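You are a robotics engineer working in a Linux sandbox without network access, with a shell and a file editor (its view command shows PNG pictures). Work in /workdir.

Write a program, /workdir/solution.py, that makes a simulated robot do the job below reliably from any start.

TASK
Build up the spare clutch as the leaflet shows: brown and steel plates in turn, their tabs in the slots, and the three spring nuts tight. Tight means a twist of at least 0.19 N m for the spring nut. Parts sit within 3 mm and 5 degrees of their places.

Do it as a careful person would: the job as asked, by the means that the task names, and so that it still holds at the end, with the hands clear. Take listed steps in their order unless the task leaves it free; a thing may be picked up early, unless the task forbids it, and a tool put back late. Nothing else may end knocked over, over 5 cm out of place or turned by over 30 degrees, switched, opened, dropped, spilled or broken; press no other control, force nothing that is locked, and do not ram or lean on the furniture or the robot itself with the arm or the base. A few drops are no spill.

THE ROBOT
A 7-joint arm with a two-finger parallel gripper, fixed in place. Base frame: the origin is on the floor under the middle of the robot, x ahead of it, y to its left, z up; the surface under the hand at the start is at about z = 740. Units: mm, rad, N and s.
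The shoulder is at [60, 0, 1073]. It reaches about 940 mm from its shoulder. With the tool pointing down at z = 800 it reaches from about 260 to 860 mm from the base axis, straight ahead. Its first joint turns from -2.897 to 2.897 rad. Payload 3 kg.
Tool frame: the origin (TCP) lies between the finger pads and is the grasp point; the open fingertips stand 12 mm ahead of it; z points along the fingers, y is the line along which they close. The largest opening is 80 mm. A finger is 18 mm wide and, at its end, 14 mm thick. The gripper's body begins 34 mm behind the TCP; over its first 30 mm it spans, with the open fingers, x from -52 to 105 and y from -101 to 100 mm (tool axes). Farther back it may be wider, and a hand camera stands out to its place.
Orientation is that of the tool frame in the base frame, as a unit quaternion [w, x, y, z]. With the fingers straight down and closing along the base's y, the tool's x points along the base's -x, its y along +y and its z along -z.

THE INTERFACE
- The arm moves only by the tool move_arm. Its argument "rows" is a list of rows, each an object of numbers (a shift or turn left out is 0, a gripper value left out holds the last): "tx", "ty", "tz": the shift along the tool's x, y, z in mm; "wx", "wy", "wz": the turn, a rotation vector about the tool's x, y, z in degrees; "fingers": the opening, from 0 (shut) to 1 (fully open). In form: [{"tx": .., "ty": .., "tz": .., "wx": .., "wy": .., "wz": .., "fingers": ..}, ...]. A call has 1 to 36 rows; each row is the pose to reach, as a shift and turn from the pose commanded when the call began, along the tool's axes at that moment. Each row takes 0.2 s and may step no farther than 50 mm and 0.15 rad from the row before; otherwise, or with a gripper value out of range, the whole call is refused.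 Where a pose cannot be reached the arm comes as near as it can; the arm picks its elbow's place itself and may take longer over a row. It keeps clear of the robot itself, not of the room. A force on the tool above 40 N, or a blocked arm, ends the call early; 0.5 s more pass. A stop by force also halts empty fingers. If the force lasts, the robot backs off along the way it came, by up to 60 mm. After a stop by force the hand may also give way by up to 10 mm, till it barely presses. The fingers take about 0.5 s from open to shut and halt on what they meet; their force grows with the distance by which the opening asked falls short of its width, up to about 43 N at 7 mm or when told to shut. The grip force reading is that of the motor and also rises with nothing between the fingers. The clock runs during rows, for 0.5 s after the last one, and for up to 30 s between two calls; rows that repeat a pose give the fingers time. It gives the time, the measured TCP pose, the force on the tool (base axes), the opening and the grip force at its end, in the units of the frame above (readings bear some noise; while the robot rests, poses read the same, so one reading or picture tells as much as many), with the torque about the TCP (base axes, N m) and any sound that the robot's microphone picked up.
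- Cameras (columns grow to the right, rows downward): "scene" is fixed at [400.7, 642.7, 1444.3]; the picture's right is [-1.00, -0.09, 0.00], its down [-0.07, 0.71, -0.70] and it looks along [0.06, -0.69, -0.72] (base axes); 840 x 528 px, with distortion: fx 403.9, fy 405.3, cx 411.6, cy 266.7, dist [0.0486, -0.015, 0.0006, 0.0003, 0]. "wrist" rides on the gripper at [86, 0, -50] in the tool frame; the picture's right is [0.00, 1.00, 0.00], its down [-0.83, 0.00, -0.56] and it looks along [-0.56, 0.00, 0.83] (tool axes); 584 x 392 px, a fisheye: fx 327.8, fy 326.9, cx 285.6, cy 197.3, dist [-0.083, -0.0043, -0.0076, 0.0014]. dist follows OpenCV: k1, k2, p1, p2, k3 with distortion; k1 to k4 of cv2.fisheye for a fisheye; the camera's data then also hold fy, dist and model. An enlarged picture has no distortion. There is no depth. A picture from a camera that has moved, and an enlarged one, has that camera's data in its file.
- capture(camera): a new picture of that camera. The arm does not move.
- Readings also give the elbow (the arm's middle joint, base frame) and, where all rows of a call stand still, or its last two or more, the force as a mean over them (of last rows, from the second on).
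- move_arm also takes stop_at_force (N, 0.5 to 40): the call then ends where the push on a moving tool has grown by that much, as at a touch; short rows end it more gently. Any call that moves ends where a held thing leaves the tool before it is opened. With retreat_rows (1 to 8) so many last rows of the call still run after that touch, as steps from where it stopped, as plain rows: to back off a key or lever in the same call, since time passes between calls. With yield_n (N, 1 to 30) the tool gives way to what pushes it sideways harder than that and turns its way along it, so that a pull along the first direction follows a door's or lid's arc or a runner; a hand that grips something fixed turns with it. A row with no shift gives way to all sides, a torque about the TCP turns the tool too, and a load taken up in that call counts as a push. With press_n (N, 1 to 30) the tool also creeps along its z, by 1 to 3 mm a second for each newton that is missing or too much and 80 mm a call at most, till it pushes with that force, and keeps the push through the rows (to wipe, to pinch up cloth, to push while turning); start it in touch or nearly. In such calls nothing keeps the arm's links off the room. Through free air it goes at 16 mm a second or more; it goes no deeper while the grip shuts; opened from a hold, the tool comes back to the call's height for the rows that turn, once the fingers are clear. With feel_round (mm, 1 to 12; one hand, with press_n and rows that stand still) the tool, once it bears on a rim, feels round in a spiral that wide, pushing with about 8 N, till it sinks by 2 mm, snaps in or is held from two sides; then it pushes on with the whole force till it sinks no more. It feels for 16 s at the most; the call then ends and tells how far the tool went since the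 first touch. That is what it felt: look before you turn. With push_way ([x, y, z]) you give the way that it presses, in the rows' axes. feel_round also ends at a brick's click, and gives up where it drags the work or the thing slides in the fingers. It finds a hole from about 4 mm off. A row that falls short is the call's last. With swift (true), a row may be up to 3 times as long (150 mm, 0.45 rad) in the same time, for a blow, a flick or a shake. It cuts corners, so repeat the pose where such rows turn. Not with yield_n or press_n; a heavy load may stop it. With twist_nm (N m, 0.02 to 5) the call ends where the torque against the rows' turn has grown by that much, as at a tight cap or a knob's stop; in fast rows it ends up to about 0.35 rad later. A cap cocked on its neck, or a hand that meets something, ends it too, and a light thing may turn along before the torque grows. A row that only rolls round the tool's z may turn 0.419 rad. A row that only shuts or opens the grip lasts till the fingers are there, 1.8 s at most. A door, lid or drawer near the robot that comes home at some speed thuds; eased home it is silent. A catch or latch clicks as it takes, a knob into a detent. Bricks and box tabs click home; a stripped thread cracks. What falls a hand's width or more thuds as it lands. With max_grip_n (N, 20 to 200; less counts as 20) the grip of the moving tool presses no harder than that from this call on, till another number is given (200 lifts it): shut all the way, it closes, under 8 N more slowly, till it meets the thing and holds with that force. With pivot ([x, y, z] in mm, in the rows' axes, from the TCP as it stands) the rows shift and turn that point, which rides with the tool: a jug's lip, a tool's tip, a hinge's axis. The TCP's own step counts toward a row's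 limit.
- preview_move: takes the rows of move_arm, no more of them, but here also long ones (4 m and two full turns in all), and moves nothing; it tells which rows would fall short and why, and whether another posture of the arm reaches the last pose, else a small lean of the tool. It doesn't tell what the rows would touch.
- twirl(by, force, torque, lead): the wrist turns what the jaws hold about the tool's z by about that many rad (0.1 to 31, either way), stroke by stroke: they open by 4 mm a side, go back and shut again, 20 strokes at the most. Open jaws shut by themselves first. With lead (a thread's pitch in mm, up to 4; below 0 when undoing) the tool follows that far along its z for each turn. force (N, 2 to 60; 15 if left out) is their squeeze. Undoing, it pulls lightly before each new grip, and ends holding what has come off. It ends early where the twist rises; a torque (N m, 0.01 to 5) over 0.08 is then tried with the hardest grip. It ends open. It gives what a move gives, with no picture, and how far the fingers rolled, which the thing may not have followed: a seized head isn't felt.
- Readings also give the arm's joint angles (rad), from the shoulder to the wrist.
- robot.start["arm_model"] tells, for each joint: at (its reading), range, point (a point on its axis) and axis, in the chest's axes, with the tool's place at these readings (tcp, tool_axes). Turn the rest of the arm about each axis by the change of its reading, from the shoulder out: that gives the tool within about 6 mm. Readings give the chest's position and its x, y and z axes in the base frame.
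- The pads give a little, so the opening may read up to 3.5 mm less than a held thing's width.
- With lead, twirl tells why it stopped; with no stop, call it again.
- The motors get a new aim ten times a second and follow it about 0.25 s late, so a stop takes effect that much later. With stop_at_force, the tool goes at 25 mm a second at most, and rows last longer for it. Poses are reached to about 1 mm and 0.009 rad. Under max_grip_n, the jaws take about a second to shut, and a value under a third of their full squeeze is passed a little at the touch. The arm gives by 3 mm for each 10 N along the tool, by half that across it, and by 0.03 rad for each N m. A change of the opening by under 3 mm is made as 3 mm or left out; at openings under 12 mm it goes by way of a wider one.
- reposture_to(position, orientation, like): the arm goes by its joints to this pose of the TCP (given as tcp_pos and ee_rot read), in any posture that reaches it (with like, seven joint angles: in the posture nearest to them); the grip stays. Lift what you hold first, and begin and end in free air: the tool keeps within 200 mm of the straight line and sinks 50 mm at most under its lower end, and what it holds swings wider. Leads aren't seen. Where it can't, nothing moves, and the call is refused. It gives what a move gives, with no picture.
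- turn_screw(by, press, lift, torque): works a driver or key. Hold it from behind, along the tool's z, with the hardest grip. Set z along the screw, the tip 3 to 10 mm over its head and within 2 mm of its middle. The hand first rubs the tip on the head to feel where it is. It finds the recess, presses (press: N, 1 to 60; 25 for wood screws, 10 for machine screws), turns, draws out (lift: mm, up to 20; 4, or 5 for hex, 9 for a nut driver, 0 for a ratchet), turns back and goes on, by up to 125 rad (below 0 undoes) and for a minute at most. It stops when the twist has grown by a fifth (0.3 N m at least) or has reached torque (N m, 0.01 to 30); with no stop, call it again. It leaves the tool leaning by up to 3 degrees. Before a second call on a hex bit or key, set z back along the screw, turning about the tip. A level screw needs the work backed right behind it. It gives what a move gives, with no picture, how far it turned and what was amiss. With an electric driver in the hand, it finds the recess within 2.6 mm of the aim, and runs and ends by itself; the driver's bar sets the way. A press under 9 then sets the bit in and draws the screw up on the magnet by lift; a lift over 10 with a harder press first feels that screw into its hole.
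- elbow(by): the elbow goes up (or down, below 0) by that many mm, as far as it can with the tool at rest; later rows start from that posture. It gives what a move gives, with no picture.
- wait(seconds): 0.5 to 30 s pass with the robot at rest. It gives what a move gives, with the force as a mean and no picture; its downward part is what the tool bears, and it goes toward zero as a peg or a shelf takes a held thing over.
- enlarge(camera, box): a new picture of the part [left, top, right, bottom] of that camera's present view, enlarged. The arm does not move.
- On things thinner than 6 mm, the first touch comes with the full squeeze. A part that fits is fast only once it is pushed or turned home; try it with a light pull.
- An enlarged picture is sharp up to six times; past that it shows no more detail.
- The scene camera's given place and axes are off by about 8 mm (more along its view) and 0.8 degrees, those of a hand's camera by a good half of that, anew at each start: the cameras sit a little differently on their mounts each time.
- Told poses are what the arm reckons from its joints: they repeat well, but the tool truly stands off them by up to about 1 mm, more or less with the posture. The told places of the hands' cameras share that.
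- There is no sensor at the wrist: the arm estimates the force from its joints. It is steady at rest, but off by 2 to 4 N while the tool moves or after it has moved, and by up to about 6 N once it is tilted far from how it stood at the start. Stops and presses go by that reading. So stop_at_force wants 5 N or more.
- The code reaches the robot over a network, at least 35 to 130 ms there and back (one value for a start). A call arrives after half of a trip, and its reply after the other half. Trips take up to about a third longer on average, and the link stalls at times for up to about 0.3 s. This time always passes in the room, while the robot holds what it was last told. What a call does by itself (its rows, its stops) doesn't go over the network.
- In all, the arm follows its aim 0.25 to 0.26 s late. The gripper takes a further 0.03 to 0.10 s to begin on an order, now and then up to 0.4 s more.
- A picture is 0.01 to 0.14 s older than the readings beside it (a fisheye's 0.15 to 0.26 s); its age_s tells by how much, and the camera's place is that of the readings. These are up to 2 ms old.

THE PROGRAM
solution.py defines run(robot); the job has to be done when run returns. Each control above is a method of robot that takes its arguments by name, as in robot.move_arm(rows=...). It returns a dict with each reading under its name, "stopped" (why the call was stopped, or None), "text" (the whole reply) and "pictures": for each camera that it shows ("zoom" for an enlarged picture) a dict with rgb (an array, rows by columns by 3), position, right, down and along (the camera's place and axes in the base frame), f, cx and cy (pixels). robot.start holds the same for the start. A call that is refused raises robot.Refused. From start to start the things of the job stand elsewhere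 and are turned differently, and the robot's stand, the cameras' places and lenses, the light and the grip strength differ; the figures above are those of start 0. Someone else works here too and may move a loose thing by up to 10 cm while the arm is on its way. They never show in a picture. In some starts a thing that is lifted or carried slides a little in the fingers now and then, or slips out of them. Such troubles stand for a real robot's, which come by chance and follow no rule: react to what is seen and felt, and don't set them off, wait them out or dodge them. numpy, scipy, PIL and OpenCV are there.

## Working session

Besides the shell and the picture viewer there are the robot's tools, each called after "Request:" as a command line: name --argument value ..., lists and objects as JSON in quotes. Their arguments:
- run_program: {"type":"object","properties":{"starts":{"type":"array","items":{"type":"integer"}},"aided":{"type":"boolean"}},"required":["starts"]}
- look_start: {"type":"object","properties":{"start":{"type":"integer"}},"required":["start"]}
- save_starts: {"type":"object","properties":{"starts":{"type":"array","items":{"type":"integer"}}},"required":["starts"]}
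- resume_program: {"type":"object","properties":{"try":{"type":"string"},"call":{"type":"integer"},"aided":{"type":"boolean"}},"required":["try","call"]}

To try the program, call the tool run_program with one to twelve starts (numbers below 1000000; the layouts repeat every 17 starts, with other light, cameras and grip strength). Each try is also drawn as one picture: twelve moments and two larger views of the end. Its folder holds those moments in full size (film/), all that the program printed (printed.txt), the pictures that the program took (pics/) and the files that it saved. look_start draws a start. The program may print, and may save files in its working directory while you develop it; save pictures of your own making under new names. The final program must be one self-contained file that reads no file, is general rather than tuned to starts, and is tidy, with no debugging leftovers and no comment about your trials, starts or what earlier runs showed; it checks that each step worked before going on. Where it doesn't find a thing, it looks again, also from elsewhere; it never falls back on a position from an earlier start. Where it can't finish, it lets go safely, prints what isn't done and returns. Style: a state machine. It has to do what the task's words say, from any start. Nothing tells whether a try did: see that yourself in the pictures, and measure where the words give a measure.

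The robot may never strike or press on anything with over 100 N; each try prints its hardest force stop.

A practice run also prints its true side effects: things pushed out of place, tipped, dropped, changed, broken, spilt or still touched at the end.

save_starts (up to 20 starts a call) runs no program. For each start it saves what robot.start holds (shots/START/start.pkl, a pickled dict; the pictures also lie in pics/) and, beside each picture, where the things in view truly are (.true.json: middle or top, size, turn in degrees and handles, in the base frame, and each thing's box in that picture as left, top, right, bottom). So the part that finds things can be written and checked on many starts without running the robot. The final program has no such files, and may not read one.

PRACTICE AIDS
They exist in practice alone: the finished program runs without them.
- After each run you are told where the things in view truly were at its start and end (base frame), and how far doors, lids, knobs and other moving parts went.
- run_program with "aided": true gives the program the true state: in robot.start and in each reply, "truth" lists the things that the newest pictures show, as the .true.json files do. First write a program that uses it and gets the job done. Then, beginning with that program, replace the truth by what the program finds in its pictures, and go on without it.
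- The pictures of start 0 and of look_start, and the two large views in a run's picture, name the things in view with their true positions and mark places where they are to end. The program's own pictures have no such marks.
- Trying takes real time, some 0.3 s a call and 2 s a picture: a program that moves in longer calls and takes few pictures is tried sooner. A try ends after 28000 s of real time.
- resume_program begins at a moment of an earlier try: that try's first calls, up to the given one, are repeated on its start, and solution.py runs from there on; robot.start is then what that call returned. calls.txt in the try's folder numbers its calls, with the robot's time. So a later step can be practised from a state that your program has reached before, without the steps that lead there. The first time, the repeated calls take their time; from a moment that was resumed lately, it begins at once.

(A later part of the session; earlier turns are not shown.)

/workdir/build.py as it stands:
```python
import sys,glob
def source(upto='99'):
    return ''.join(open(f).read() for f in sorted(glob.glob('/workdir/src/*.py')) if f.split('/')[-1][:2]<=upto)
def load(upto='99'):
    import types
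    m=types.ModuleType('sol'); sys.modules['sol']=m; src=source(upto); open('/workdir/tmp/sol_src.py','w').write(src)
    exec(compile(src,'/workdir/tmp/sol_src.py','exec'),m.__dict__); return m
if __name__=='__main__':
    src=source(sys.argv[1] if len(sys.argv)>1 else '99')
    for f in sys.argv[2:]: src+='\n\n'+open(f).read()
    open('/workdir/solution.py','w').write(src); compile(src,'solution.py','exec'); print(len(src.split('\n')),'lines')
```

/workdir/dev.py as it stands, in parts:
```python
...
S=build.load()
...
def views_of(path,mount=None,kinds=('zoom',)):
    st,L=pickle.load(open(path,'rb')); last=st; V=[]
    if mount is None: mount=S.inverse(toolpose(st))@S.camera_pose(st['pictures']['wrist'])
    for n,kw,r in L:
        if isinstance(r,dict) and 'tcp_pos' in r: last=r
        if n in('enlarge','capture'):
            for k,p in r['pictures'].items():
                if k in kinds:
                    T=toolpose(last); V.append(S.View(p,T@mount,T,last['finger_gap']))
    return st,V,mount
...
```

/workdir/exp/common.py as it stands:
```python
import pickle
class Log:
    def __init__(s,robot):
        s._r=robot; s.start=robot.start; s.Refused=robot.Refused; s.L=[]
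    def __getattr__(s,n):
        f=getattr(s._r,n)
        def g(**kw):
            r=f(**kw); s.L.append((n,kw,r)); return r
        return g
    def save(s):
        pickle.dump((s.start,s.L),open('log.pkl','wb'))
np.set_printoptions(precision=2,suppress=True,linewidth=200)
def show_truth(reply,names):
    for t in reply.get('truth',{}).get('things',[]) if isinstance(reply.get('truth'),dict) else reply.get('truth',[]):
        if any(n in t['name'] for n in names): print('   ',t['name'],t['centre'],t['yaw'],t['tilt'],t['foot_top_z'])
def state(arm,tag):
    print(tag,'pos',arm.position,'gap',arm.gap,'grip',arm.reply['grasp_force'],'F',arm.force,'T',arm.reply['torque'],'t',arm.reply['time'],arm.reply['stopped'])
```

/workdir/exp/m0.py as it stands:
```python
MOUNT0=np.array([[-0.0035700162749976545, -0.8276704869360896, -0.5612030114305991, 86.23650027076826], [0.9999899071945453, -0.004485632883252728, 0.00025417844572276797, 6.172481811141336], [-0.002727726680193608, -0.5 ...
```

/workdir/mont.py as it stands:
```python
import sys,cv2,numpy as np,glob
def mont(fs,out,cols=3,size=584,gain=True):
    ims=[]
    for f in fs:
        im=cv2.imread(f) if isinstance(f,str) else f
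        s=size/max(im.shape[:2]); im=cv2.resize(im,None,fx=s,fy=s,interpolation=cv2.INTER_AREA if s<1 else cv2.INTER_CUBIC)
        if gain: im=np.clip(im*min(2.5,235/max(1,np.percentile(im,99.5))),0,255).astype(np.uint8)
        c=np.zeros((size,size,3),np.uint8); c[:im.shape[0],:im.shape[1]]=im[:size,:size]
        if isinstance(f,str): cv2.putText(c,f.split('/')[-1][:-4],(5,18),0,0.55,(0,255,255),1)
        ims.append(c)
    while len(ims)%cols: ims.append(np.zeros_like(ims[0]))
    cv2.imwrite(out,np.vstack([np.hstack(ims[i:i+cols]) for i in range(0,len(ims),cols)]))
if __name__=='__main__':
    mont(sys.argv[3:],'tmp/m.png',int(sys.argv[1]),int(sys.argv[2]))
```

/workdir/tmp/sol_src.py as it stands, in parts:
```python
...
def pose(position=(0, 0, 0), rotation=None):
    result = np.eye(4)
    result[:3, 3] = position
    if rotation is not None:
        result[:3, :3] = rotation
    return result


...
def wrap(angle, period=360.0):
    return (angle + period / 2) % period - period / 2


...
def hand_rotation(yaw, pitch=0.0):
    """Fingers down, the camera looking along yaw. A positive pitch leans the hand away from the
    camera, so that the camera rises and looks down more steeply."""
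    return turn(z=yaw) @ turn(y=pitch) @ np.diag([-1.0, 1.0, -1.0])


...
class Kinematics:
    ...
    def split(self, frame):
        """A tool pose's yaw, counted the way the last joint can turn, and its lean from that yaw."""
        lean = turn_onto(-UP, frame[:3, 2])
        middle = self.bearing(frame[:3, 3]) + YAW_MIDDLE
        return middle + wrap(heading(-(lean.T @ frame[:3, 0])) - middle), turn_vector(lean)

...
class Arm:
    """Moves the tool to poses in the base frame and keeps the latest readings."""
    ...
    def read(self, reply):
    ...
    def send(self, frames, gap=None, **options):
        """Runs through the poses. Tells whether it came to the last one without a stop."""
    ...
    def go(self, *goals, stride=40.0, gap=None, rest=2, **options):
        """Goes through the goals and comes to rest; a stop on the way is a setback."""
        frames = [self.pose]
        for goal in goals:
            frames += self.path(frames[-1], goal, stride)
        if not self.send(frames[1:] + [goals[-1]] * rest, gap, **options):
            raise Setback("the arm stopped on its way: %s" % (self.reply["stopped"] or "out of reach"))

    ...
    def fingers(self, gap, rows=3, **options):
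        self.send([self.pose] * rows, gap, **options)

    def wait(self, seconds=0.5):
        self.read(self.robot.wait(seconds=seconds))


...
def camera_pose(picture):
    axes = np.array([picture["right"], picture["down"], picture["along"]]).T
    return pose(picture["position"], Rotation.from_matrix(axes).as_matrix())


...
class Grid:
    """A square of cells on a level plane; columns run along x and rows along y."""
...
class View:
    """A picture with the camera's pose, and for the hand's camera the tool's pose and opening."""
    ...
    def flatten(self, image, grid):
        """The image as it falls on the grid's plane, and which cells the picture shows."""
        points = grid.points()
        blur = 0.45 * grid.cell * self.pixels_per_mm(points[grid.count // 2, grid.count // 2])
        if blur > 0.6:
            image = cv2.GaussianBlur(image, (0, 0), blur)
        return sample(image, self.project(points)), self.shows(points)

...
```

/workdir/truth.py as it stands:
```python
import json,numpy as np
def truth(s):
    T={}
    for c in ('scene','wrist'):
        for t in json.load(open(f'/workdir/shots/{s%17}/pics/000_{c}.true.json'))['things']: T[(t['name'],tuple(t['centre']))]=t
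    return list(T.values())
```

Request:
resume_program --try "011_start0" --call 104 --aided true

```text
start 0: the program ran to its end; ended at 467 s after 206 calls; force stops 0; side effects: none; picture: runs/012_start0/film.png
truly, at the start (base frame, mm): clutch basket middle [573.0, -10.0, 785.0], turned -180.0 degrees; brown friction plate middle [405.0, 203.0, 758.0], turned -79.0 degrees; steel clutch plate middle [376.0, 347.0, 758.0], turned -79.0 degrees; brown friction plate middle [520.0, 375.0, 758.0], turned -79.0 degrees; steel clutch plate middle [548.0, 232.0, 758.0], turned -79.0 degrees; brown friction plate middle [590.0, -343.0, 758.0], turned -90.0 degrees; clutch pusher middle [591.0, -349.0, 756.0], turned -95.0 degrees; pressure plate middle [636.0, -199.0, 767.0], turned 97.0 degrees; red clutch spring middle [367.0, -141.0, 758.0], turned 73.0 degrees; red clutch spring middle [513.0, -133.0, 758.0], turned -79.0 degrees; red clutch spring middle [523.0, -428.0, 749.0], turned 24.0 degrees; spring nut middle [428.0, -136.0, 754.0], turned -56.0 degrees; spring nut middle [466.0, -359.0, 754.0], turned 66.0 degrees; spring nut middle [450.0, -210.0, 754.0], turned 104.0 degrees; clutch plate board middle [462.0, 289.0, 748.0], turned -79.0 degrees
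truly, at the end (base frame, mm): clutch basket middle [572.0, -10.0, 785.0], turned -180.0 degrees; brown friction plate middle [405.0, 203.0, 758.0], turned -79.0 degrees; steel clutch plate middle [376.0, 347.0, 758.0], turned -79.0 degrees; brown friction plate middle [520.0, 375.0, 758.0], turned -79.0 degrees; steel clutch plate middle [548.0, 232.0, 758.0], turned -79.0 degrees; brown friction plate middle [590.0, -342.0, 758.0], turned -90.0 degrees; clutch pusher middle [591.0, -348.0, 756.0], turned -96.0 degrees; pressure plate middle [572.0, -9.0, 806.0], turned 60.0 degrees; red clutch spring middle [592.0, 1.0, 809.0], turned 126.0 degrees; red clutch spring middle [553.0, 1.0, 809.0], turned -97.0 degrees; red clutch spring middle [572.0, -31.0, 809.0], turned 158.0 degrees; spring nut middle [591.0, 2.0, 823.0], turned -41.0 degrees; spring nut middle [465.0, -357.0, 754.0], turned 65.0 degrees; spring nut middle [451.0, -208.0, 754.0], turned 103.0 degrees; clutch leaflet middle [822.0, 43.0, 873.0], turned -89.0 degrees; clutch spring board middle [516.0, -266.0, 750.0], turned -91.0 degrees
8.0] []
50 yaw 122.9 Tz -0.04 F [-2.   -4.29  3.53] gap 9.9 [-38.0] []
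60 yaw 112.8 Tz 0.05 F [-3.22 -5.06  5.75] gap 9.3 [-38.0] []
70 yaw 103.4 Tz 0.14 F [-6.92 -5.76  6.22] gap 9.6 [-38.0] []
80 yaw 92.9 Tz 0.03 F [-5.19 -4.18  4.81] gap 10.2 [-39.0] []
90 yaw 82.9 Tz 0.02 F [-8.22 -1.45  4.61] gap 10.6 [-39.0] []
100 yaw 72.6 Tz -0.2 F [-9.02 -0.01  4.68] gap 10.2 [-39.0] []
110 yaw 63.1 Tz -0.12 F [-8.6   0.78  2.15] gap 9.9 [-38.0] []
120 yaw 53.1 Tz 0.03 F [-8.86  1.95  1.91] gap 9.3 [-38.0] []
130 yaw 43.5 Tz 0.24 F [-7.28  2.73  2.3 ] gap 9.6 [-39.0] []
140 yaw 32.9 Tz 0.07 F [-3.65  4.57  0.57] gap 10.2 [-39.0] []
150 yaw 23.0 Tz -0.01 F [-4.01  4.14 -0.28] gap 10.6 [-39.0] []
160 yaw 12.4 Tz 0.06 F [-1.69  6.11  0.41] gap 10.2 [-39.0] []
170 yaw 2.9 Tz 0.09 F [-1.78  9.06  0.37] gap 9.9 [-39.0] []
180 yaw -6.7 Tz 0.02 F [-0.65  7.73  1.23] gap 9.3 [-39.0] []
190 yaw -16.9 Tz 0.18 F [-1.67  7.41 -0.48] gap 9.6 [-39.0] []
open [-0.05, -0.07, 0.08]
nut [591.79   1.54 818.29] tilt 0.40 yaw -8.87 0.82 [(-39.0, [591.0, 2.0, 823.0])]
free [0.22, -0.11, 0.11] [-1.3  -1.5   1.56]
grip pos [591.3   1.3 833.6] gap 9.3 grip 43.1 F [-1.35 -1.95  1.27] T [0.2, -0.15, 0.11] t 416.5 None
10 yaw 161.5 Tz 0.11 F [-1.06 -1.14  1.77] gap 9.6 [-40.0] []
20 yaw 151.0 Tz 0.17 F [-3.02  0.01  1.66] gap 10.2 [-40.0] []
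30 yaw 140.8 Tz 0.0 F [-0.5  -3.32  1.64] gap 10.6 [-40.0] []
40 yaw 131.3 Tz -0.02 F [-0.08 -4.35  2.02] gap 10.2 [-40.0] []
50 yaw 120.8 Tz -0.16 F [-3.75 -4.56  1.65] gap 9.9 [-40.0] []
60 yaw 111.3 Tz -0.09 F [-4.86 -1.98  4.44] gap 9.3 [-40.0] []
70 yaw 101.4 Tz 0.18 F [-7.5  -2.92  4.14] gap 9.6 [-40.0] []
80 yaw 91.0 Tz 0.12 F [-9.5  -2.29  3.85] gap 10.2 [-40.0] []
90 yaw 80.9 Tz 0.15 F [-7.33 -0.5   1.64] gap 10.6 [-40.0] []
100 yaw 71.0 Tz 0.0 F [-8.26  1.75  2.73] gap 10.2 [-40.0] []
110 yaw 61.3 Tz -0.13 F [-5.54  0.37  3.49] gap 9.9 [-40.0] []
120 yaw 51.2 Tz 0.03 F [-4.4   0.86  0.82] gap 9.3 [-40.0] []
130 yaw 41.5 Tz 0.15 F [-3.58  2.72  0.1 ] gap 9.6 [-41.0] []
140 yaw 31.2 Tz 0.1 F [-2.21  2.81  1.8 ] gap 10.2 [-41.0] []
150 yaw 20.8 Tz -0.07 F [-3.86  1.59  3.16] gap 10.6 [-41.0] []
160 yaw 11.1 Tz 0.05 F [-3.13  3.26  1.85] gap 10.2 [-41.0] []
170 yaw 0.9 Tz -0.16 F [-1.59  2.26  3.09] gap 9.9 [-41.0] []
180 yaw -8.9 Tz -0.12 F [-0.54  4.28  1.27] gap 9.3 [-41.0] []
190 yaw -18.4 Tz 0.23 F [-1.11  3.84  1.71] gap 9.6 [-41.0] []
open [-0.01, -0.24, 0.02]
nut [591.92   1.2  818.15] tilt 0.51 yaw 49.28 0.84 [(-41.0, [591.0, 2.0, 823.0])]
```

```bash
cd /workdir; head -34 runs/012_start0/printed.txt; ls runs/012_start0/pics/*zoom*png
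```

```text
nut [591.66   1.22 818.39] tilt 0.32 yaw 34.44 0.79 [(64.0, [591.0, 2.0, 824.0])]
free [0.03, 0.11, 0.11] [ 0.95 -0.07  0.72]
grip pos [592.2   0.8 833.7] gap 9.3 grip 42.7 F [0.97 0.07 0.48] T [-0.01, 0.11, 0.15] t 292.8 None
10 yaw 144.3 Tz 0.11 F [3.4  0.39 2.25] gap 9.3 [54.0] []
20 yaw 134.5 Tz -0.01 F [ 3.42 -2.04  5.  ] gap 9.3 [45.0] []
30 yaw 124.2 Tz -0.08 F [ 1.94 -4.23  2.72] gap 9.3 [34.0] []
40 yaw 114.4 Tz -0.05 F [ 2.32 -6.5   2.17] gap 9.3 [24.0] []
50 yaw 104.5 Tz 0.03 F [ 3.01 -5.78  2.24] gap 9.3 [15.0] []
60 yaw 94.5 Tz 0.01 F [ 3.14 -8.82  1.93] gap 9.3 [5.0] []
70 yaw 84.3 Tz 0.05 F [  1.68 -10.87   3.64] gap 9.3 [-6.0] []
80 yaw 74.3 Tz -0.08 F [  3.34 -10.83   3.48] gap 9.3 [-15.0] []
90 yaw 64.5 Tz 0.06 F [ -1.1  -11.55   4.18] gap 9.3 [-23.0] []
100 yaw 54.5 Tz 0.23 F [ -0.71 -11.81   5.11] gap 9.3 [-31.0] []
110 yaw 44.7 Tz 0.0 F [ -0.99 -11.8    8.24] gap 9.9 [-34.0] []
120 yaw 34.2 Tz 0.1 F [ 2.93 -8.    6.35] gap 10.2 [-34.0] []
130 yaw 24.2 Tz 0.08 F [ 8.   -6.59  4.08] gap 10.6 [-35.0] []
140 yaw 14.7 Tz -0.21 F [ 8.36 -4.91  3.56] gap 10.2 [-34.0] []
150 yaw 4.2 Tz -0.02 F [ 5.93 -4.11  4.84] gap 9.6 [-34.0] []
160 yaw -5.3 Tz 0.08 F [ 4.67 -4.11  5.76] gap 9.3 [-34.0] []
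170 yaw -15.6 Tz 0.01 F [ 0.76 -3.7   5.75] gap 9.6 [-37.0] []
180 yaw -25.2 Tz -0.02 F [-0.47 -3.41  6.69] gap 10.2 [-37.0] []
190 yaw -35.6 Tz 0.04 F [-2.16 -4.18  7.62] gap 10.6 [-37.0] []
open [0.23, 0.1, -0.08]
nut [591.83   1.34 818.16] tilt 0.42 yaw -7.04 0.75 [(-37.0, [591.0, 2.0, 823.0])]
free [0.06, 0.12, -0.09] [ 0.78 -0.52  0.82]
grip pos [592.1   1.3 833.8] gap 9.3 grip 42.8 F [ 0.24 -0.27  1.2 ] T [-0.01, 0.11, 0.09] t 354.9 None
10 yaw 163.2 Tz 0.05 F [-0.2  -3.05  2.75] gap 9.6 [-38.0] []
20 yaw 153.0 Tz 0.22 F [ 2.12 -2.89  4.64] gap 10.2 [-38.0] []
30 yaw 142.8 Tz 0.17 F [-0.08 -2.3   3.61] gap 10.6 [-38.0] []
40 yaw 132.8 Tz -0.07 F [-2.73 -2.31  5.2 ] gap 10.2 [-38.0] []
50 yaw 122.9 Tz -0.04 F [-2.   -4.29  3.53] gap 9.9 [-38.0] []
60 yaw 112.8 Tz 0.05 F [-3.22 -5.06  5.75] gap 9.3 [-38.0] []
70 yaw 103.4 Tz 0.14 F [-6.92 -5.76  6.22] gap 9.6 [-38.0] []
80 yaw 92.9 Tz 0.03 F [-5.19 -4.18  4.81] gap 10.2 [-39.0] []
runs/012_start0/pics/135_zoom.png
runs/012_start0/pics/206_zoom.png
runs/012_start0/pics/276_zoom.png
runs/012_start0/pics/346_zoom.png
```

```bash
cd /workdir; cat > exp/e3.py <<'EOF'
def run(robot):
    robot=Log(robot); arm=Arm(robot)
    def tr(): return [(t['yaw'],t['centre']) for t in robot.capture(camera='wrist')['truth'] if ('nut' in t['name'] and t['centre'][2]>800) or 'basket' in t['name']]
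    def tw(**kw):
        p=arm.pose
        arm.go(pose((591.7,1.2,833.8),p[:3,:3]),gap=18)
        r=arm.read(robot.twirl(**kw))
        print(kw,'rolled',r['fingers rolled'],'strokes',r['strokes'],r['stopped'],arm.position,'t',r['time'],tr(),[l for l in r['text'].split('\n') if 'sound' in l])
    for f,tq in [(20,0.05),(20,0.08),(20,0.12),(20,0.16),(20,0.2),(20,0.25),(20,0.3),(20,0.4),(20,0.6),(60,0.2),(60,0.3),(60,0.4),(10,0.3),(30,0.3)]:
        tw(by=4.0,force=f,torque=tq,lead=1.0)
        tw(by=-2.0,force=60)
    robot.save()
EOF
python3 build.py 45 exp/common.py exp/m0.py exp/e3.py
```

```text
763 lines
```

Request:
resume_program --try "011_start0" --call 104 --aided true

```text
start 0: the program ran to its end; ended at 728 s after 84 calls; force stops 0; side effects: none; picture: runs/013_start0/film.png
truly, at the start (base frame, mm): clutch basket middle [573.0, -10.0, 785.0], turned -180.0 degrees; brown friction plate middle [405.0, 203.0, 758.0], turned -79.0 degrees; steel clutch plate middle [376.0, 347.0, 758.0], turned -79.0 degrees; brown friction plate middle [520.0, 375.0, 758.0], turned -79.0 degrees; steel clutch plate middle [548.0, 232.0, 758.0], turned -79.0 degrees; brown friction plate middle [590.0, -343.0, 758.0], turned -90.0 degrees; clutch pusher middle [591.0, -349.0, 756.0], turned -95.0 degrees; pressure plate middle [636.0, -199.0, 767.0], turned 97.0 degrees; red clutch spring middle [367.0, -141.0, 758.0], turned 73.0 degrees; red clutch spring middle [513.0, -133.0, 758.0], turned -79.0 degrees; red clutch spring middle [523.0, -428.0, 749.0], turned 24.0 degrees; spring nut middle [428.0, -136.0, 754.0], turned -56.0 degrees; spring nut middle [466.0, -359.0, 754.0], turned 66.0 degrees; spring nut middle [450.0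, -210.0, 754.0], turned 104.0 degrees; clutch plate board middle [462.0, 289.0, 748.0], turned -79.0 degrees
truly, at the end (base frame, mm): clutch basket middle [572.0, -10.0, 785.0], turned -179.0 degrees; brown friction plate middle [405.0, 203.0, 758.0], turned -79.0 degrees; steel clutch plate middle [376.0, 347.0, 758.0], turned -79.0 degrees; brown friction plate middle [520.0, 375.0, 758.0], turned -79.0 degrees; steel clutch plate middle [548.0, 232.0, 758.0], turned -79.0 degrees; pressure plate middle [572.0, -9.0, 806.0], turned 61.0 degrees; red clutch spring middle [591.0, 1.0, 809.0], turned 126.0 degrees; red clutch spring middle [553.0, 1.0, 809.0], turned -97.0 degrees; red clutch spring middle [572.0, -32.0, 809.0], turned 158.0 degrees; spring nut middle [591.0, 2.0, 824.0], turned 86.0 degrees; spring nut middle [465.0, -357.0, 754.0], turned 65.0 degrees; spring nut middle [451.0, -208.0, 754.0], turned 103.0 degrees; clutch leaflet middle [822.0, 43.0, 873.0], turned -89.0 degrees; clutch spring board middle [516.0, -266.0, 750.0], turned -91.0 degrees; clutch plate board middle [462.0, 289.0, 748.0], turned -79.0 degrees; yellow nut driver middle [397.0, -301.0, 764.0], turned -91.0 degrees
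 3 None [591.6   1.9 833.7] t 527.7 [(-179.0, [572.0, -9.0, 785.0]), (-25.0, [591.0, 2.0, 823.0])] []
{'by': -2.0, 'force': 60} rolled -2.007 strokes 3 None [591.5   2.  833.9] t 544.7 [(-179.0, [572.0, -9.0, 785.0]), (61.0, [591.0, 2.0, 824.0])] []
{'by': 4.0, 'force': 20, 'torque': 0.6, 'lead': 1.0} rolled 1.501 strokes 3 it turns too hard, or the strokes slip, at about 0.37 N m [591.8   1.6 834.1] t 562.9 [(-179.0, [572.0, -9.0, 785.0]), (-37.0, [591.0, 2.0, 823.0])] []
{'by': -2.0, 'force': 60} rolled -0.314 strokes 2 it turns too hard, or the strokes slip, at about 0.43 N m [591.7   1.5 833.7] t 576.3 [(-179.0, [572.0, -9.0, 785.0]), (-28.0, [591.0, 2.0, 823.0])] []
{'by': 4.0, 'force': 60, 'torque': 0.2, 'lead': 1.0} rolled 0.035 strokes 2 the twist at the wrist rose to the torque asked for [591.7   1.4 833.7] t 589.5 [(-179.0, [572.0, -9.0, 785.0]), (-36.0, [591.0, 2.0, 823.0])] []
{'by': -2.0, 'force': 60} rolled -0.314 strokes 2 it turns too hard, or the strokes slip, at about 0.31 N m [591.8   1.5 833.8] t 602.9 [(-179.0, [572.0, -9.0, 785.0]), (-19.0, [591.0, 2.0, 823.0])] []
{'by': 4.0, 'force': 60, 'torque': 0.3, 'lead': 1.0} rolled 1.222 strokes 4 the twist at the wrist rose to the torque asked for [591.5   1.6 833.8] t 627.8 [(-179.0, [572.0, -9.0, 785.0]), (-39.0, [591.0, 2.0, 823.0])] []
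{'by': -2.0, 'force': 60} rolled -0.489 strokes 2 it turns too hard, or the strokes slip, at about 0.44 N m [591.3   1.9 833.7] t 641.3 [(-179.0, [572.0, -9.0, 785.0]), (-25.0, [591.0, 2.0, 823.0])] []
{'by': 4.0, 'force': 60, 'torque': 0.4, 'lead': 1.0} rolled 3.997 strokes 4 None [591.5   1.7 833.7] t 670.8 [(-179.0, [572.0, -9.0, 785.0]), (-39.0, [591.0, 2.0, 823.0])] []
{'by': -2.0, 'force': 60} rolled -2.007 strokes 2 None [590.3   1.7 833.8] t 679.7 [(-179.0, [572.0, -9.0, 785.0]), (32.0, [591.0, 2.0, 824.0])] []
{'by': 4.0, 'force': 10, 'torque': 0.3, 'lead': 1.0} rolled 3.997 strokes 3 None [590.2   1.1 833.9] t 698.2 [(-179.0, [572.0, -9.0, 785.0]), (-23.0, [591.0, 2.0, 823.0])] []
{'by': -2.0, 'force': 60} rolled -2.007 strokes 2 None [591.1   1.7 834.3] t 706.9 [(-179.0, [572.0, -10.0, 785.0]), (99.0, [591.0, 2.0, 824.0])] []
{'by': 4.0, 'force': 30, 'torque': 0.3, 'lead': 1.0} rolled 3.997 strokes 2 None [592.3   1.1 832.9] t 718.6 [(-179.0, [572.0, -10.0, 785.0]), (-30.0, [591.0, 2.0, 823.0])] []
{'by': -2.0, 'force': 60} rolled -2.007 strokes 2 None [591.5   1.6 833.1] t 727.6 [(-179.0, [572.0, -10.0, 785.0]), (86.0, [591.0, 2.0, 824.0])] []
```

```bash
cd /workdir; head -14 runs/013_start0/printed.txt | cut -c1-230; ls runs/00*/pics | head -80 | tr '\n' ' '; ls tmp | tr '\n' ' '
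```

```text
{'by': 4.0, 'force': 20, 'torque': 0.05, 'lead': 1.0} rolled 1.257 strokes 3 the twist at the wrist rose to the torque asked for [591.9   1.3 834. ] t 301.4 [(-180.0, [572.0, -10.0, 785.0]), (-7.0, [591.0, 2.0, 823.0])] []
{'by': -2.0, 'force': 60} rolled -2.007 strokes 2 None [591.4   1.3 834.2] t 310.4 [(-180.0, [572.0, -10.0, 785.0]), (108.0, [591.0, 2.0, 824.0])] []
{'by': 4.0, 'force': 20, 'torque': 0.08, 'lead': 1.0} rolled 1.536 strokes 3 the twist at the wrist rose to the torque asked for [591.8   1.6 832.9] t 326.7 [(-180.0, [572.0, -10.0, 785.0]), (-17.0, [591.0, 2.0, 823.0])] []
{'by': -2.0, 'force': 60} rolled -2.007 strokes 2 None [591.    1.1 834.1] t 335.4 [(-180.0, [572.0, -10.0, 785.0]), (99.0, [591.0, 2.0, 824.0])] []
{'by': 4.0, 'force': 20, 'torque': 0.12, 'lead': 1.0} rolled 1.955 strokes 3 the twist at the wrist rose to the torque asked for [591.3   1.1 833.3] t 351.2 [(-180.0, [572.0, -10.0, 785.0]), (-26.0, [591.0, 2.0, 823.0])] []
{'by': -2.0, 'force': 60} rolled -2.007 strokes 4 None [591.5   1.  833.4] t 374.7 [(-180.0, [572.0, -10.0, 785.0]), (86.0, [591.0, 2.0, 824.0])] []
{'by': 4.0, 'force': 20, 'torque': 0.16, 'lead': 1.0} rolled 3.997 strokes 4 None [591.4   1.2 833.5] t 394.9 [(-180.0, [572.0, -10.0, 785.0]), (-26.0, [591.0, 2.0, 823.0])] []
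{'by': -2.0, 'force': 60} rolled -2.007 strokes 3 None [591.4   1.  833.7] t 411.0 [(-180.0, [572.0, -10.0, 785.0]), (86.0, [591.0, 2.0, 824.0])] []
{'by': 4.0, 'force': 20, 'torque': 0.2, 'lead': 1.0} rolled 1.955 strokes 4 the twist at the wrist rose to the torque asked for [591.2   1.2 833.7] t 434.1 [(-180.0, [572.0, -10.0, 785.0]), (-34.0, [591.0, 2.0, 823.0])] []
{'by': -2.0, 'force': 60} rolled -0.314 strokes 2 it turns too hard, or the strokes slip, at about 0.25 N m [591.2   1.  833.8] t 447.9 [(-180.0, [572.0, -10.0, 785.0]), (-17.0, [591.0, 2.0, 823.0])] []
{'by': 4.0, 'force': 20, 'torque': 0.25, 'lead': 1.0} rolled 3.997 strokes 4 None [591.4   1.  833.9] t 469.4 [(-180.0, [572.0, -9.0, 785.0]), (-28.0, [591.0, 2.0, 823.0])] []
{'by': -2.0, 'force': 60} rolled -2.007 strokes 2 None [591.9   1.5 834.2] t 478.6 [(-180.0, [572.0, -9.0, 785.0]), (86.0, [591.0, 2.0, 824.0])] []
{'by': 4.0, 'force': 20, 'torque': 0.3, 'lead': 1.0} rolled 3.997 strokes 3 None [590.6   1.5 833.4] t 498.0 [(-179.0, [572.0, -9.0, 785.0]), (-28.0, [591.0, 2.0, 823.0])] []
{'by': -2.0, 'force': 60} rolled -2.007 strokes 2 None [591.2   1.2 833.4] t 506.9 [(-180.0, [572.0, -10.0, 785.0]), (54.0, [591.0, 2.0, 824.0])] []
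runs/002_start0/pics: 000_scene.json 000_scene.png 000_wrist.json 000_wrist.png 002_wrist.json 002_wrist.png 003_zoom.json 003_zoom.png 004_zoom.json 004_zoom.png 005_zoom.json 005_zoom.png  runs/003_start8/pics: 000_scene.json 000_scene.png 000_wrist.json 000_wrist.png  runs/004_start0/pics: 000_scene.json 000_scene.png 000_wrist.json 000_wrist.png 003_wrist.json 003_wrist.png 004_zoom.json 004_zoom.png 005_zoom.json 005_zoom.png 006_zoom.json 006_zoom.png 007_zoom.json 007_zoom.png 008_zoom.json 008_zoom.png 009_zoom.json 009_zoom.png 010_zoom.json 010_zoom.png 011_zoom.json 011_zoom.png 012_zoom.json 012_zoom.png  runs/005_start0/pics: 000_scene.json 000_scene.png 000_wrist.json 000_wrist.png 003_zoom.json 003_zoom.png 004_zoom.json 004_zoom.png 008_zoom.json 008_zoom.png 009_zoom.json 009_zoom.png 012_zoom.json 012_zoom.png 013_zoom.json 013_zoom.png 017_zoom.json 017_zoom.png 018_zoom.json 018_zoom.png 021_zoom.json 021_zoom.png 025_zoom.json 025_zoom.png 028_zoom.json 028_zoom.png 032_zoom.json 032_zoom.png 036_zoom.json 036_zoom.png 039_zoom.json 039_zoom.png 043_zoom.json bfit0.pkl leaf.png m.png m1.png mount0.npy mount4.npy sc0.png sc1.png sc2.png sol_src.py 
```

```bash
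cd /workdir; cat > exp/e3.py <<'EOF'
def run(robot):
    robot=Log(robot); arm=Arm(robot)
    def tr(): return [t['yaw'] for t in robot.capture(camera='wrist')['truth'] if ('nut' in t['name'] and t['centre'][2]>800)][0]
    P=np.array((591.7,1.2,833.8))
    def stroke(th,step,span=40,sign=1,air=False):
        n=tr(); y=40+wrap(n+30-40,60)
        p=P+(0,0,20 if air else 0)
        G=pose(p,hand_rotation(y)); arm.go(G,gap=18); arm.fingers(0); arm.wait(0.5); t0=arm.reply['torque'][2]
        fr=[pose(p,hand_rotation(y-sign*a)) for a in np.arange(step,span+0.1,step)]
        ok=arm.send(fr,**({'twist_nm':th} if th else {})); t1=arm.reply['torque'][2]; g=arm.gap; st=arm.reply['stopped']
        y1=arm.kinematics.split(arm.pose)[0]
        arm.fingers(18)
        print('air' if air else 'nut','th',th,'step',step,'turned %.1f'%(y-y1),'Tz',t0,t1,'gap',g,'nut',n,'->',tr(),'STOP' if st else '',[l for l in arm.reply['text'].split('\n') if 'sound' in l])
    for th in (0.05,0.08,0.1,0.12,0.15,0.2):
        stroke(th,2,air=True); stroke(th,6,air=True)
    stroke(None,6,60)
    for step in (1,3,8):
        for th in (0.1,0.15,0.2,0.25,0.3,0.35,0.4,0.5):
            stroke(th,step,30)
        stroke(None,3,30,-1); stroke(None,3,20,-1)
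    robot.save()
EOF
python3 build.py 45 exp/common.py exp/m0.py exp/e3.py
```

```text
772 lines
```

Request:
resume_program --try "011_start0" --call 104 --aided true

```text
start 0: the program ran to its end; ended at 649 s after 301 calls; force stops 0; side effects: none; picture: runs/014_start0/film.png
truly, at the start (base frame, mm): clutch basket middle [573.0, -10.0, 785.0], turned -180.0 degrees; brown friction plate middle [405.0, 203.0, 758.0], turned -79.0 degrees; steel clutch plate middle [376.0, 347.0, 758.0], turned -79.0 degrees; brown friction plate middle [520.0, 375.0, 758.0], turned -79.0 degrees; steel clutch plate middle [548.0, 232.0, 758.0], turned -79.0 degrees; brown friction plate middle [590.0, -343.0, 758.0], turned -90.0 degrees; clutch pusher middle [591.0, -349.0, 756.0], turned -95.0 degrees; pressure plate middle [636.0, -199.0, 767.0], turned 97.0 degrees; red clutch spring middle [367.0, -141.0, 758.0], turned 73.0 degrees; red clutch spring middle [513.0, -133.0, 758.0], turned -79.0 degrees; red clutch spring middle [523.0, -428.0, 749.0], turned 24.0 degrees; spring nut middle [428.0, -136.0, 754.0], turned -56.0 degrees; spring nut middle [466.0, -359.0, 754.0], turned 66.0 degrees; spring nut middle [450.0, -210.0, 754.0], turned 104.0 degrees; clutch plate board middle [462.0, 289.0, 748.0], turned -79.0 degrees
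truly, at the end (base frame, mm): clutch basket middle [573.0, -9.0, 785.0], turned -179.0 degrees; brown friction plate middle [405.0, 203.0, 758.0], turned -79.0 degrees; steel clutch plate middle [376.0, 347.0, 758.0], turned -79.0 degrees; brown friction plate middle [520.0, 375.0, 758.0], turned -79.0 degrees; steel clutch plate middle [548.0, 232.0, 758.0], turned -79.0 degrees; pressure plate middle [573.0, -9.0, 806.0], turned 61.0 degrees; red clutch spring middle [592.0, 1.0, 809.0], turned 125.0 degrees; red clutch spring middle [553.0, 1.0, 809.0], turned -97.0 degrees; red clutch spring middle [573.0, -31.0, 809.0], turned 158.0 degrees; spring nut middle [592.0, 2.0, 823.0], turned 4.0 degrees; spring nut middle [465.0, -357.0, 754.0], turned 65.0 degrees; spring nut middle [451.0, -208.0, 754.0], turned 103.0 degrees; clutch leaflet middle [822.0, 43.0, 873.0], turned -89.0 degrees; clutch spring board middle [516.0, -266.0, 750.0], turned -91.0 degrees; clutch plate board middle [462.0, 289.0, 748.0], turned -79.0 degrees; yellow nut driver middle [397.0, -301.0, 764.0], turned -91.0 degrees
9.8 Tz 0.12 -0.01 gap 0.0 nut 64.0 -> 64.0  []
air th 0.2 step 6 turned 35.9 Tz 0.11 -0.07 gap 0.0 nut 64.0 -> 64.0  []
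nut th None step 6 turned 59.9 Tz -0.14 -0.07 gap 9.3 nut 64.0 -> 4.0  []
nut th 0.1 step 1 turned 2.1 Tz -0.01 -0.06 gap 9.3 nut 4.0 -> 2.0 STOP []
nut th 0.15 step 1 turned 4.1 Tz -0.04 0.07 gap 9.3 nut 2.0 -> -2.0 STOP []
nut th 0.2 step 1 turned 29.5 Tz 0.11 0.17 gap 9.3 nut -2.0 -> -30.0  []
nut th 0.25 step 1 turned 2.1 Tz -0.01 0.17 gap 9.3 nut -30.0 -> -30.0 STOP []
nut th 0.3 step 1 turned 2.1 Tz 0.03 -0.07 gap 9.3 nut -30.0 -> -30.0 STOP []
nut th 0.35 step 1 turned 4.3 Tz 0.01 0.24 gap 9.3 nut -30.0 -> -31.0 STOP []
nut th 0.4 step 1 turned 14.6 Tz -0.03 0.19 gap 9.6 nut -31.0 -> -37.0 STOP []
nut th 0.5 step 1 turned 29.7 Tz -0.02 0.09 gap 10.6 nut -37.0 -> -39.0  []
nut th None step 3 turned -29.6 Tz -0.11 -0.21 gap 9.3 nut -39.0 -> -13.0  []
nut th None step 3 turned -17.8 Tz -0.02 0.07 gap 9.3 nut -13.0 -> 3.0  []
nut th 0.1 step 3 turned 11.4 Tz 0.0 0.0 gap 9.3 nut 3.0 -> -9.0 STOP []
nut th 0.15 step 3 turned 20.3 Tz 0.01 0.1 gap 9.3 nut -9.0 -> -28.0 STOP []
nut th 0.2 step 3 turned 2.0 Tz -0.05 -0.1 gap 9.3 nut -28.0 -> -30.0 STOP []
nut th 0.25 step 3 turned 3.0 Tz -0.05 -0.14 gap 9.3 nut -30.0 -> -32.0 STOP []
nut th 0.3 step 3 turned 7.9 Tz 0.09 0.13 gap 9.3 nut -32.0 -> -36.0 STOP []
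nut th 0.35 step 3 turned 3.9 Tz -0.1 0.0 gap 9.3 nut -36.0 -> -36.0 STOP []
nut th 0.4 step 3 turned 30.1 Tz 0.08 0.04 gap 10.6 nut -36.0 -> -38.0  []
nut th 0.5 step 3 turned 30.1 Tz 0.06 -0.01 gap 10.6 nut -38.0 -> -38.0  []
nut th None step 3 turned -30.1 Tz 0.1 -0.01 gap 9.3 nut -38.0 -> -11.0  []
nut th None step 3 turned -17.8 Tz -0.2 -0.05 gap 9.3 nut -11.0 -> 6.0  []
nut th 0.1 step 8 turned 23.7 Tz 0.0 0.01 gap 9.3 nut 6.0 -> -17.0 STOP []
nut th 0.15 step 8 turned 0.9 Tz -0.15 -0.09 gap 9.3 nut -17.0 -> -18.0 STOP []
nut th 0.2 step 8 turned 2.8 Tz -0.09 -0.12 gap 9.3 nut -18.0 -> -21.0 STOP []
nut th 0.25 step 8 turned 14.5 Tz -0.07 -0.29 gap 9.3 nut -21.0 -> -34.0 STOP []
nut th 0.3 step 8 turned 6.3 Tz -0.02 0.14 gap 9.3 nut -34.0 -> -38.0 STOP []
nut th 0.35 step 8 turned 23.8 Tz -0.03 0.1 gap 10.2 nut -38.0 -> -38.0  []
nut th 0.4 step 8 turned 3.3 Tz -0.14 0.08 gap 9.3 nut -38.0 -> -38.0 STOP []
nut th 0.5 step 8 turned 23.9 Tz 0.14 0.08 gap 10.2 nut -38.0 -> -38.0  []
nut th None step 3 turned -29.8 Tz -0.08 -0.25 gap 9.3 nut -38.0 -> -12.0  []
nut th None step 3 turned -18.0 Tz 0.06 -0.06 gap 9.3 nut -12.0 -> 4.0  []
```

```bash
cd /workdir; cat runs/014_start0/printed.txt | cut -c1-200
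```

```text
air th 0.05 step 2 turned 0.5 Tz -0.1 -0.07 gap 0.0 nut 64.0 -> 64.0 STOP []
air th 0.05 step 6 turned 14.7 Tz 0.02 0.03 gap 0.0 nut 64.0 -> 64.0 STOP []
air th 0.08 step 2 turned 40.1 Tz 0.02 -0.03 gap 0.0 nut 64.0 -> 64.0  []
air th 0.08 step 6 turned 36.3 Tz 0.2 -0.04 gap 0.0 nut 64.0 -> 64.0  []
air th 0.1 step 2 turned 39.8 Tz 0.08 -0.08 gap 0.0 nut 64.0 -> 64.0  []
air th 0.1 step 6 turned 20.6 Tz -0.07 -0.11 gap 0.0 nut 64.0 -> 64.0 STOP []
air th 0.12 step 2 turned 24.8 Tz 0.01 -0.06 gap 0.0 nut 64.0 -> 64.0 STOP []
air th 0.12 step 6 turned 35.8 Tz -0.08 -0.06 gap 0.0 nut 64.0 -> 64.0  []
air th 0.15 step 2 turned 39.8 Tz -0.01 0.06 gap 0.0 nut 64.0 -> 64.0  []
air th 0.15 step 6 turned 36.1 Tz 0.09 -0.1 gap 0.0 nut 64.0 -> 64.0  []
air th 0.2 step 2 turned 39.8 Tz 0.12 -0.01 gap 0.0 nut 64.0 -> 64.0  []
air th 0.2 step 6 turned 35.9 Tz 0.11 -0.07 gap 0.0 nut 64.0 -> 64.0  []
nut th None step 6 turned 59.9 Tz -0.14 -0.07 gap 9.3 nut 64.0 -> 4.0  []
nut th 0.1 step 1 turned 2.1 Tz -0.01 -0.06 gap 9.3 nut 4.0 -> 2.0 STOP []
nut th 0.15 step 1 turned 4.1 Tz -0.04 0.07 gap 9.3 nut 2.0 -> -2.0 STOP []
nut th 0.2 step 1 turned 29.5 Tz 0.11 0.17 gap 9.3 nut -2.0 -> -30.0  []
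nut th 0.25 step 1 turned 2.1 Tz -0.01 0.17 gap 9.3 nut -30.0 -> -30.0 STOP []
nut th 0.3 step 1 turned 2.1 Tz 0.03 -0.07 gap 9.3 nut -30.0 -> -30.0 STOP []
nut th 0.35 step 1 turned 4.3 Tz 0.01 0.24 gap 9.3 nut -30.0 -> -31.0 STOP []
nut th 0.4 step 1 turned 14.6 Tz -0.03 0.19 gap 9.6 nut -31.0 -> -37.0 STOP []
nut th 0.5 step 1 turned 29.7 Tz -0.02 0.09 gap 10.6 nut -37.0 -> -39.0  []
nut th None step 3 turned -29.6 Tz -0.11 -0.21 gap 9.3 nut -39.0 -> -13.0  []
nut th None step 3 turned -17.8 Tz -0.02 0.07 gap 9.3 nut -13.0 -> 3.0  []
nut th 0.1 step 3 turned 11.4 Tz 0.0 0.0 gap 9.3 nut 3.0 -> -9.0 STOP []
nut th 0.15 step 3 turned 20.3 Tz 0.01 0.1 gap 9.3 nut -9.0 -> -28.0 STOP []
nut th 0.2 step 3 turned 2.0 Tz -0.05 -0.1 gap 9.3 nut -28.0 -> -30.0 STOP []
nut th 0.25 step 3 turned 3.0 Tz -0.05 -0.14 gap 9.3 nut -30.0 -> -32.0 STOP []
nut th 0.3 step 3 turned 7.9 Tz 0.09 0.13 gap 9.3 nut -32.0 -> -36.0 STOP []
nut th 0.35 step 3 turned 3.9 Tz -0.1 0.0 gap 9.3 nut -36.0 -> -36.0 STOP []
nut th 0.4 step 3 turned 30.1 Tz 0.08 0.04 gap 10.6 nut -36.0 -> -38.0  []
nut th 0.5 step 3 turned 30.1 Tz 0.06 -0.01 gap 10.6 nut -38.0 -> -38.0  []
nut th None step 3 turned -30.1 Tz 0.1 -0.01 gap 9.3 nut -38.0 -> -11.0  []
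nut th None step 3 turned -17.8 Tz -0.2 -0.05 gap 9.3 nut -11.0 -> 6.0  []
nut th 0.1 step 8 turned 23.7 Tz 0.0 0.01 gap 9.3 nut 6.0 -> -17.0 STOP []
nut th 0.15 step 8 turned 0.9 Tz -0.15 -0.09 gap 9.3 nut -17.0 -> -18.0 STOP []
nut th 0.2 step 8 turned 2.8 Tz -0.09 -0.12 gap 9.3 nut -18.0 -> -21.0 STOP []
nut th 0.25 step 8 turned 14.5 Tz -0.07 -0.29 gap 9.3 nut -21.0 -> -34.0 STOP []
nut th 0.3 step 8 turned 6.3 Tz -0.02 0.14 gap 9.3 nut -34.0 -> -38.0 STOP []
nut th 0.35 step 8 turned 23.8 Tz -0.03 0.1 gap 10.2 nut -38.0 -> -38.0  []
nut th 0.4 step 8 turned 3.3 Tz -0.14 0.08 gap 9.3 nut -38.0 -> -38.0 STOP []
nut th 0.5 step 8 turned 23.9 Tz 0.14 0.08 gap 10.2 nut -38.0 -> -38.0  []
nut th None step 3 turned -29.8 Tz -0.08 -0.25 gap 9.3 nut -38.0 -> -12.0  []
nut th None step 3 turned -18.0 Tz 0.06 -0.06 gap 9.3 nut -12.0 -> 4.0  []
```

View /workdir/tmp/leaf.png

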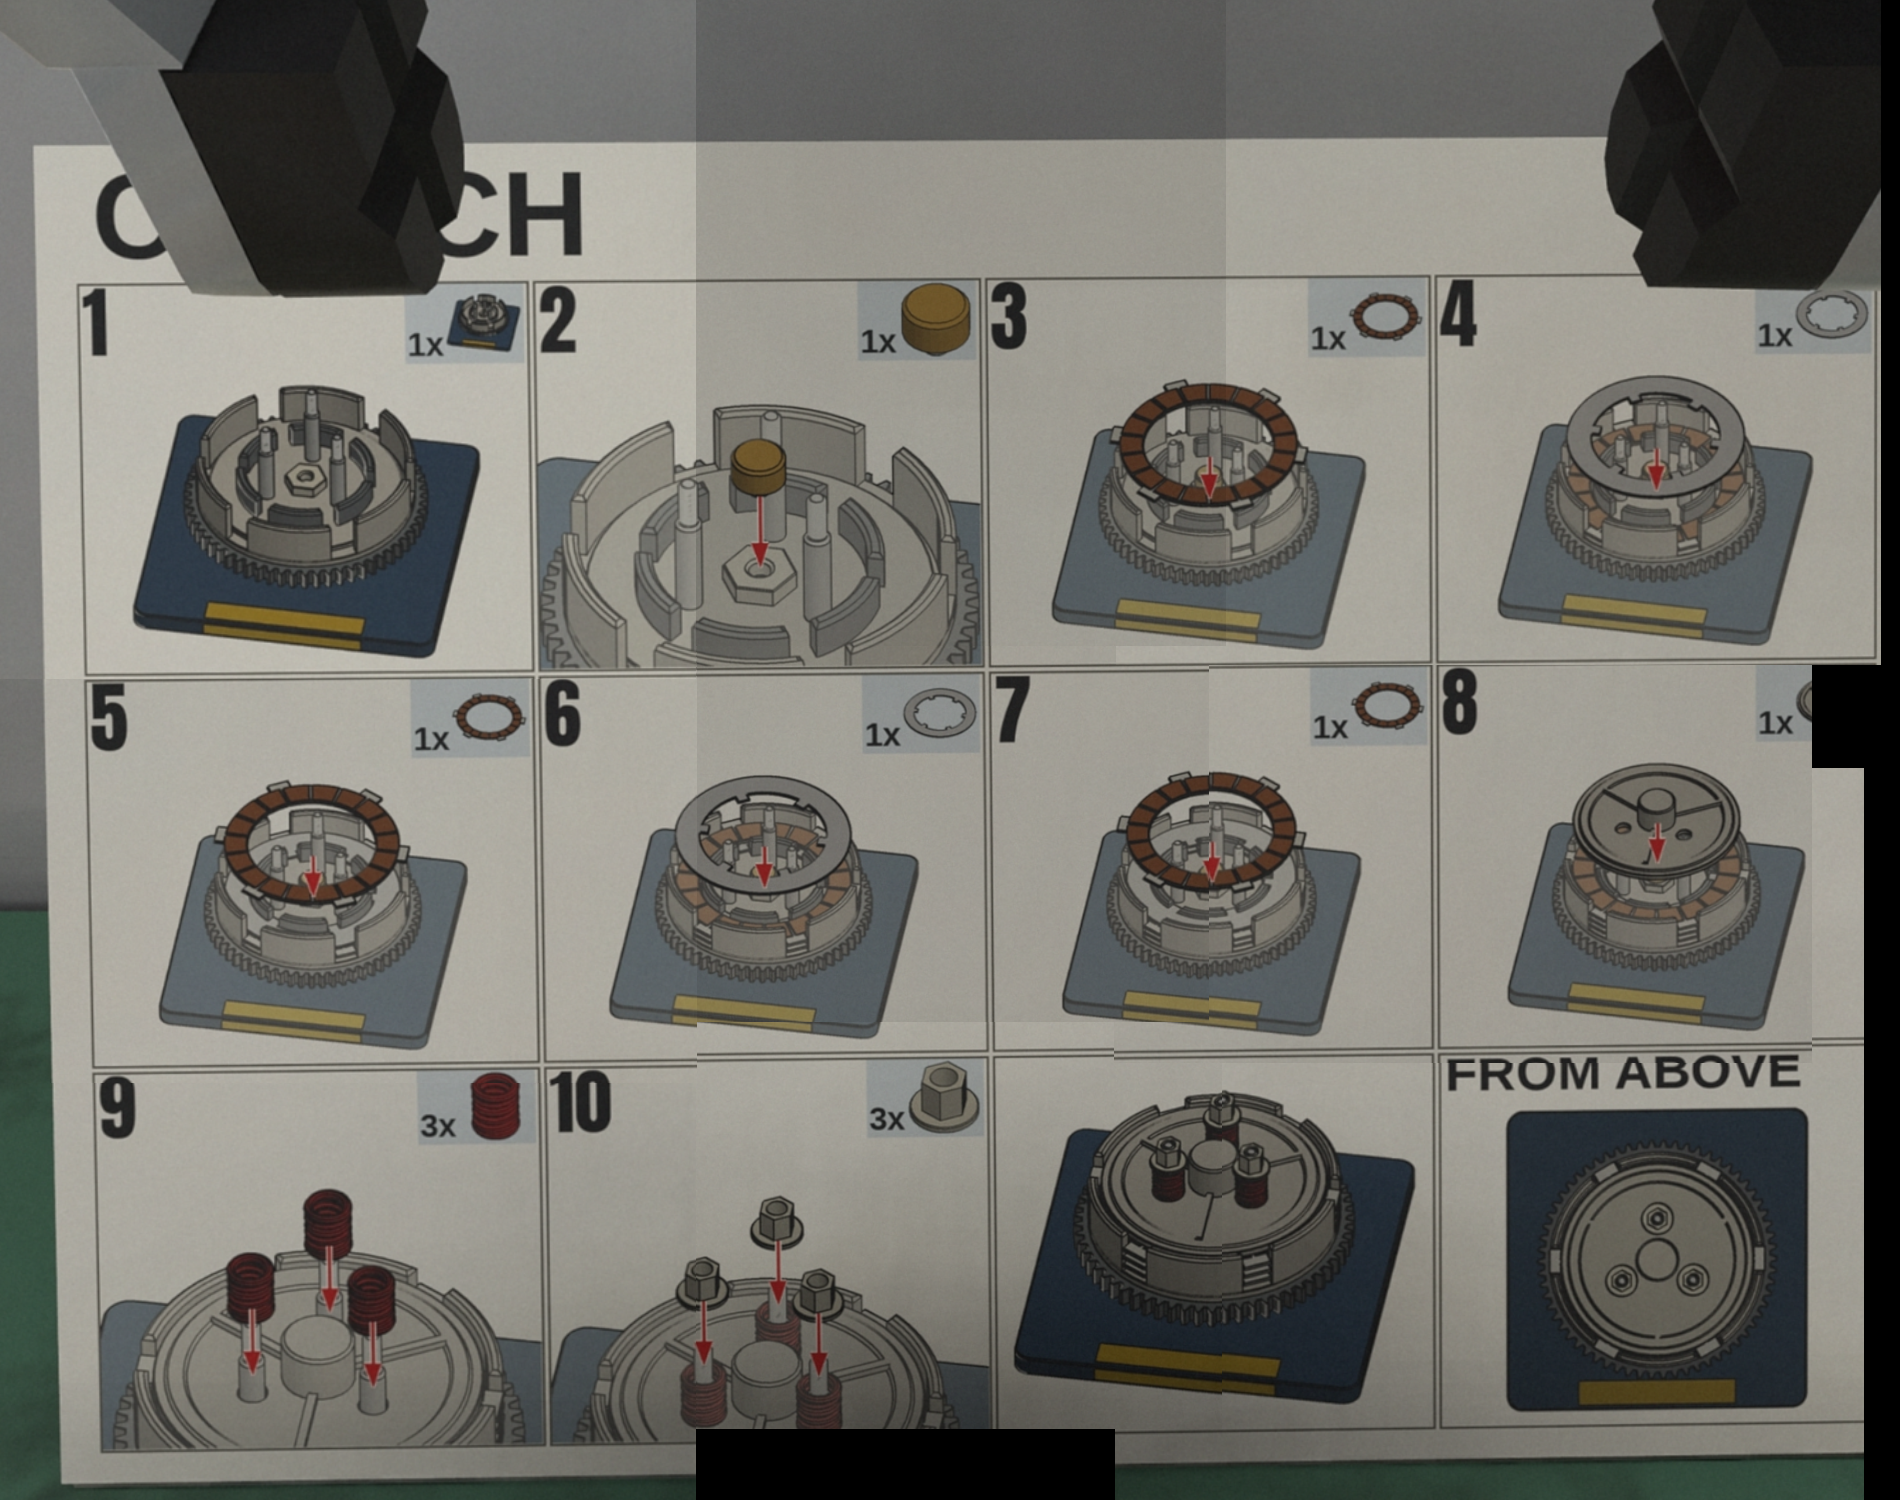

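```bash
cd /workdir; cat > t2.py <<'EOF'
from dev import *
ims=[]
for s in range(17):
    st=pickle.load(open(f'shots/{s}/start.pkl','rb')); p=st['pictures']['scene']
    v=S.View(p,S.camera_pose(p)); g=S.Grid((550,100,740),800,4)
    im,sh=v.flatten(v.rgb,g); im=np.clip(im*sh[...,None]*min(2.5,235/np.percentile(v.rgb,99.5)),0,255).astype(np.uint8)[...,::-1].copy()
    for t in truth(s):
        c=(np.array(t['centre'][:2])-g.corner)/4
        col=(0,0,255) if 'spring' in t['name'] and 'board' not in t['name'] or 'pusher' in t['name'] else (255,0,255)
        cv2.circle(im,tuple(int(x) for x in c),2,col,-1)
    c=(np.array((0,0))-g.corner)/4; cv2.circle(im,tuple(int(x) for x in c),4,(255,255,0),-1)
    im=np.ascontiguousarray(im[::-1]); cv2.putText(im,str(s),(5,18),0,0.6,(0,255,255),1); ims.append(im)
mont(ims,'tmp/m.png',5,401,gain=False)
for s in range(17):
    print(s,[(t['name'].split()[-1],t['tilt']) for t in truth(s) if t['tilt']>2])
EOF
python3 t2.py
```

```text
0 [('pusher', 180)]
1 [('pusher', 90), ('plate', 9)]
2 [('plate', 15), ('spring', 90)]
3 [('pusher', 180), ('plate', 12), ('nut', 36)]
4 []
5 [('pusher', 90), ('nut', 39)]
6 []
7 [('spring', 90)]
8 [('plate', 13), ('pusher', 180), ('plate', 13), ('spring', 90), ('nut', 106)]
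9 [('plate', 10), ('spring', 90), ('nut', 106)]
10 []
11 [('plate', 17), ('spring', 90)]
12 []
13 [('spring', 90), ('nut', 104)]
14 []
15 [('spring', 90), ('nut', 104)]
16 [('plate', 7)]
```

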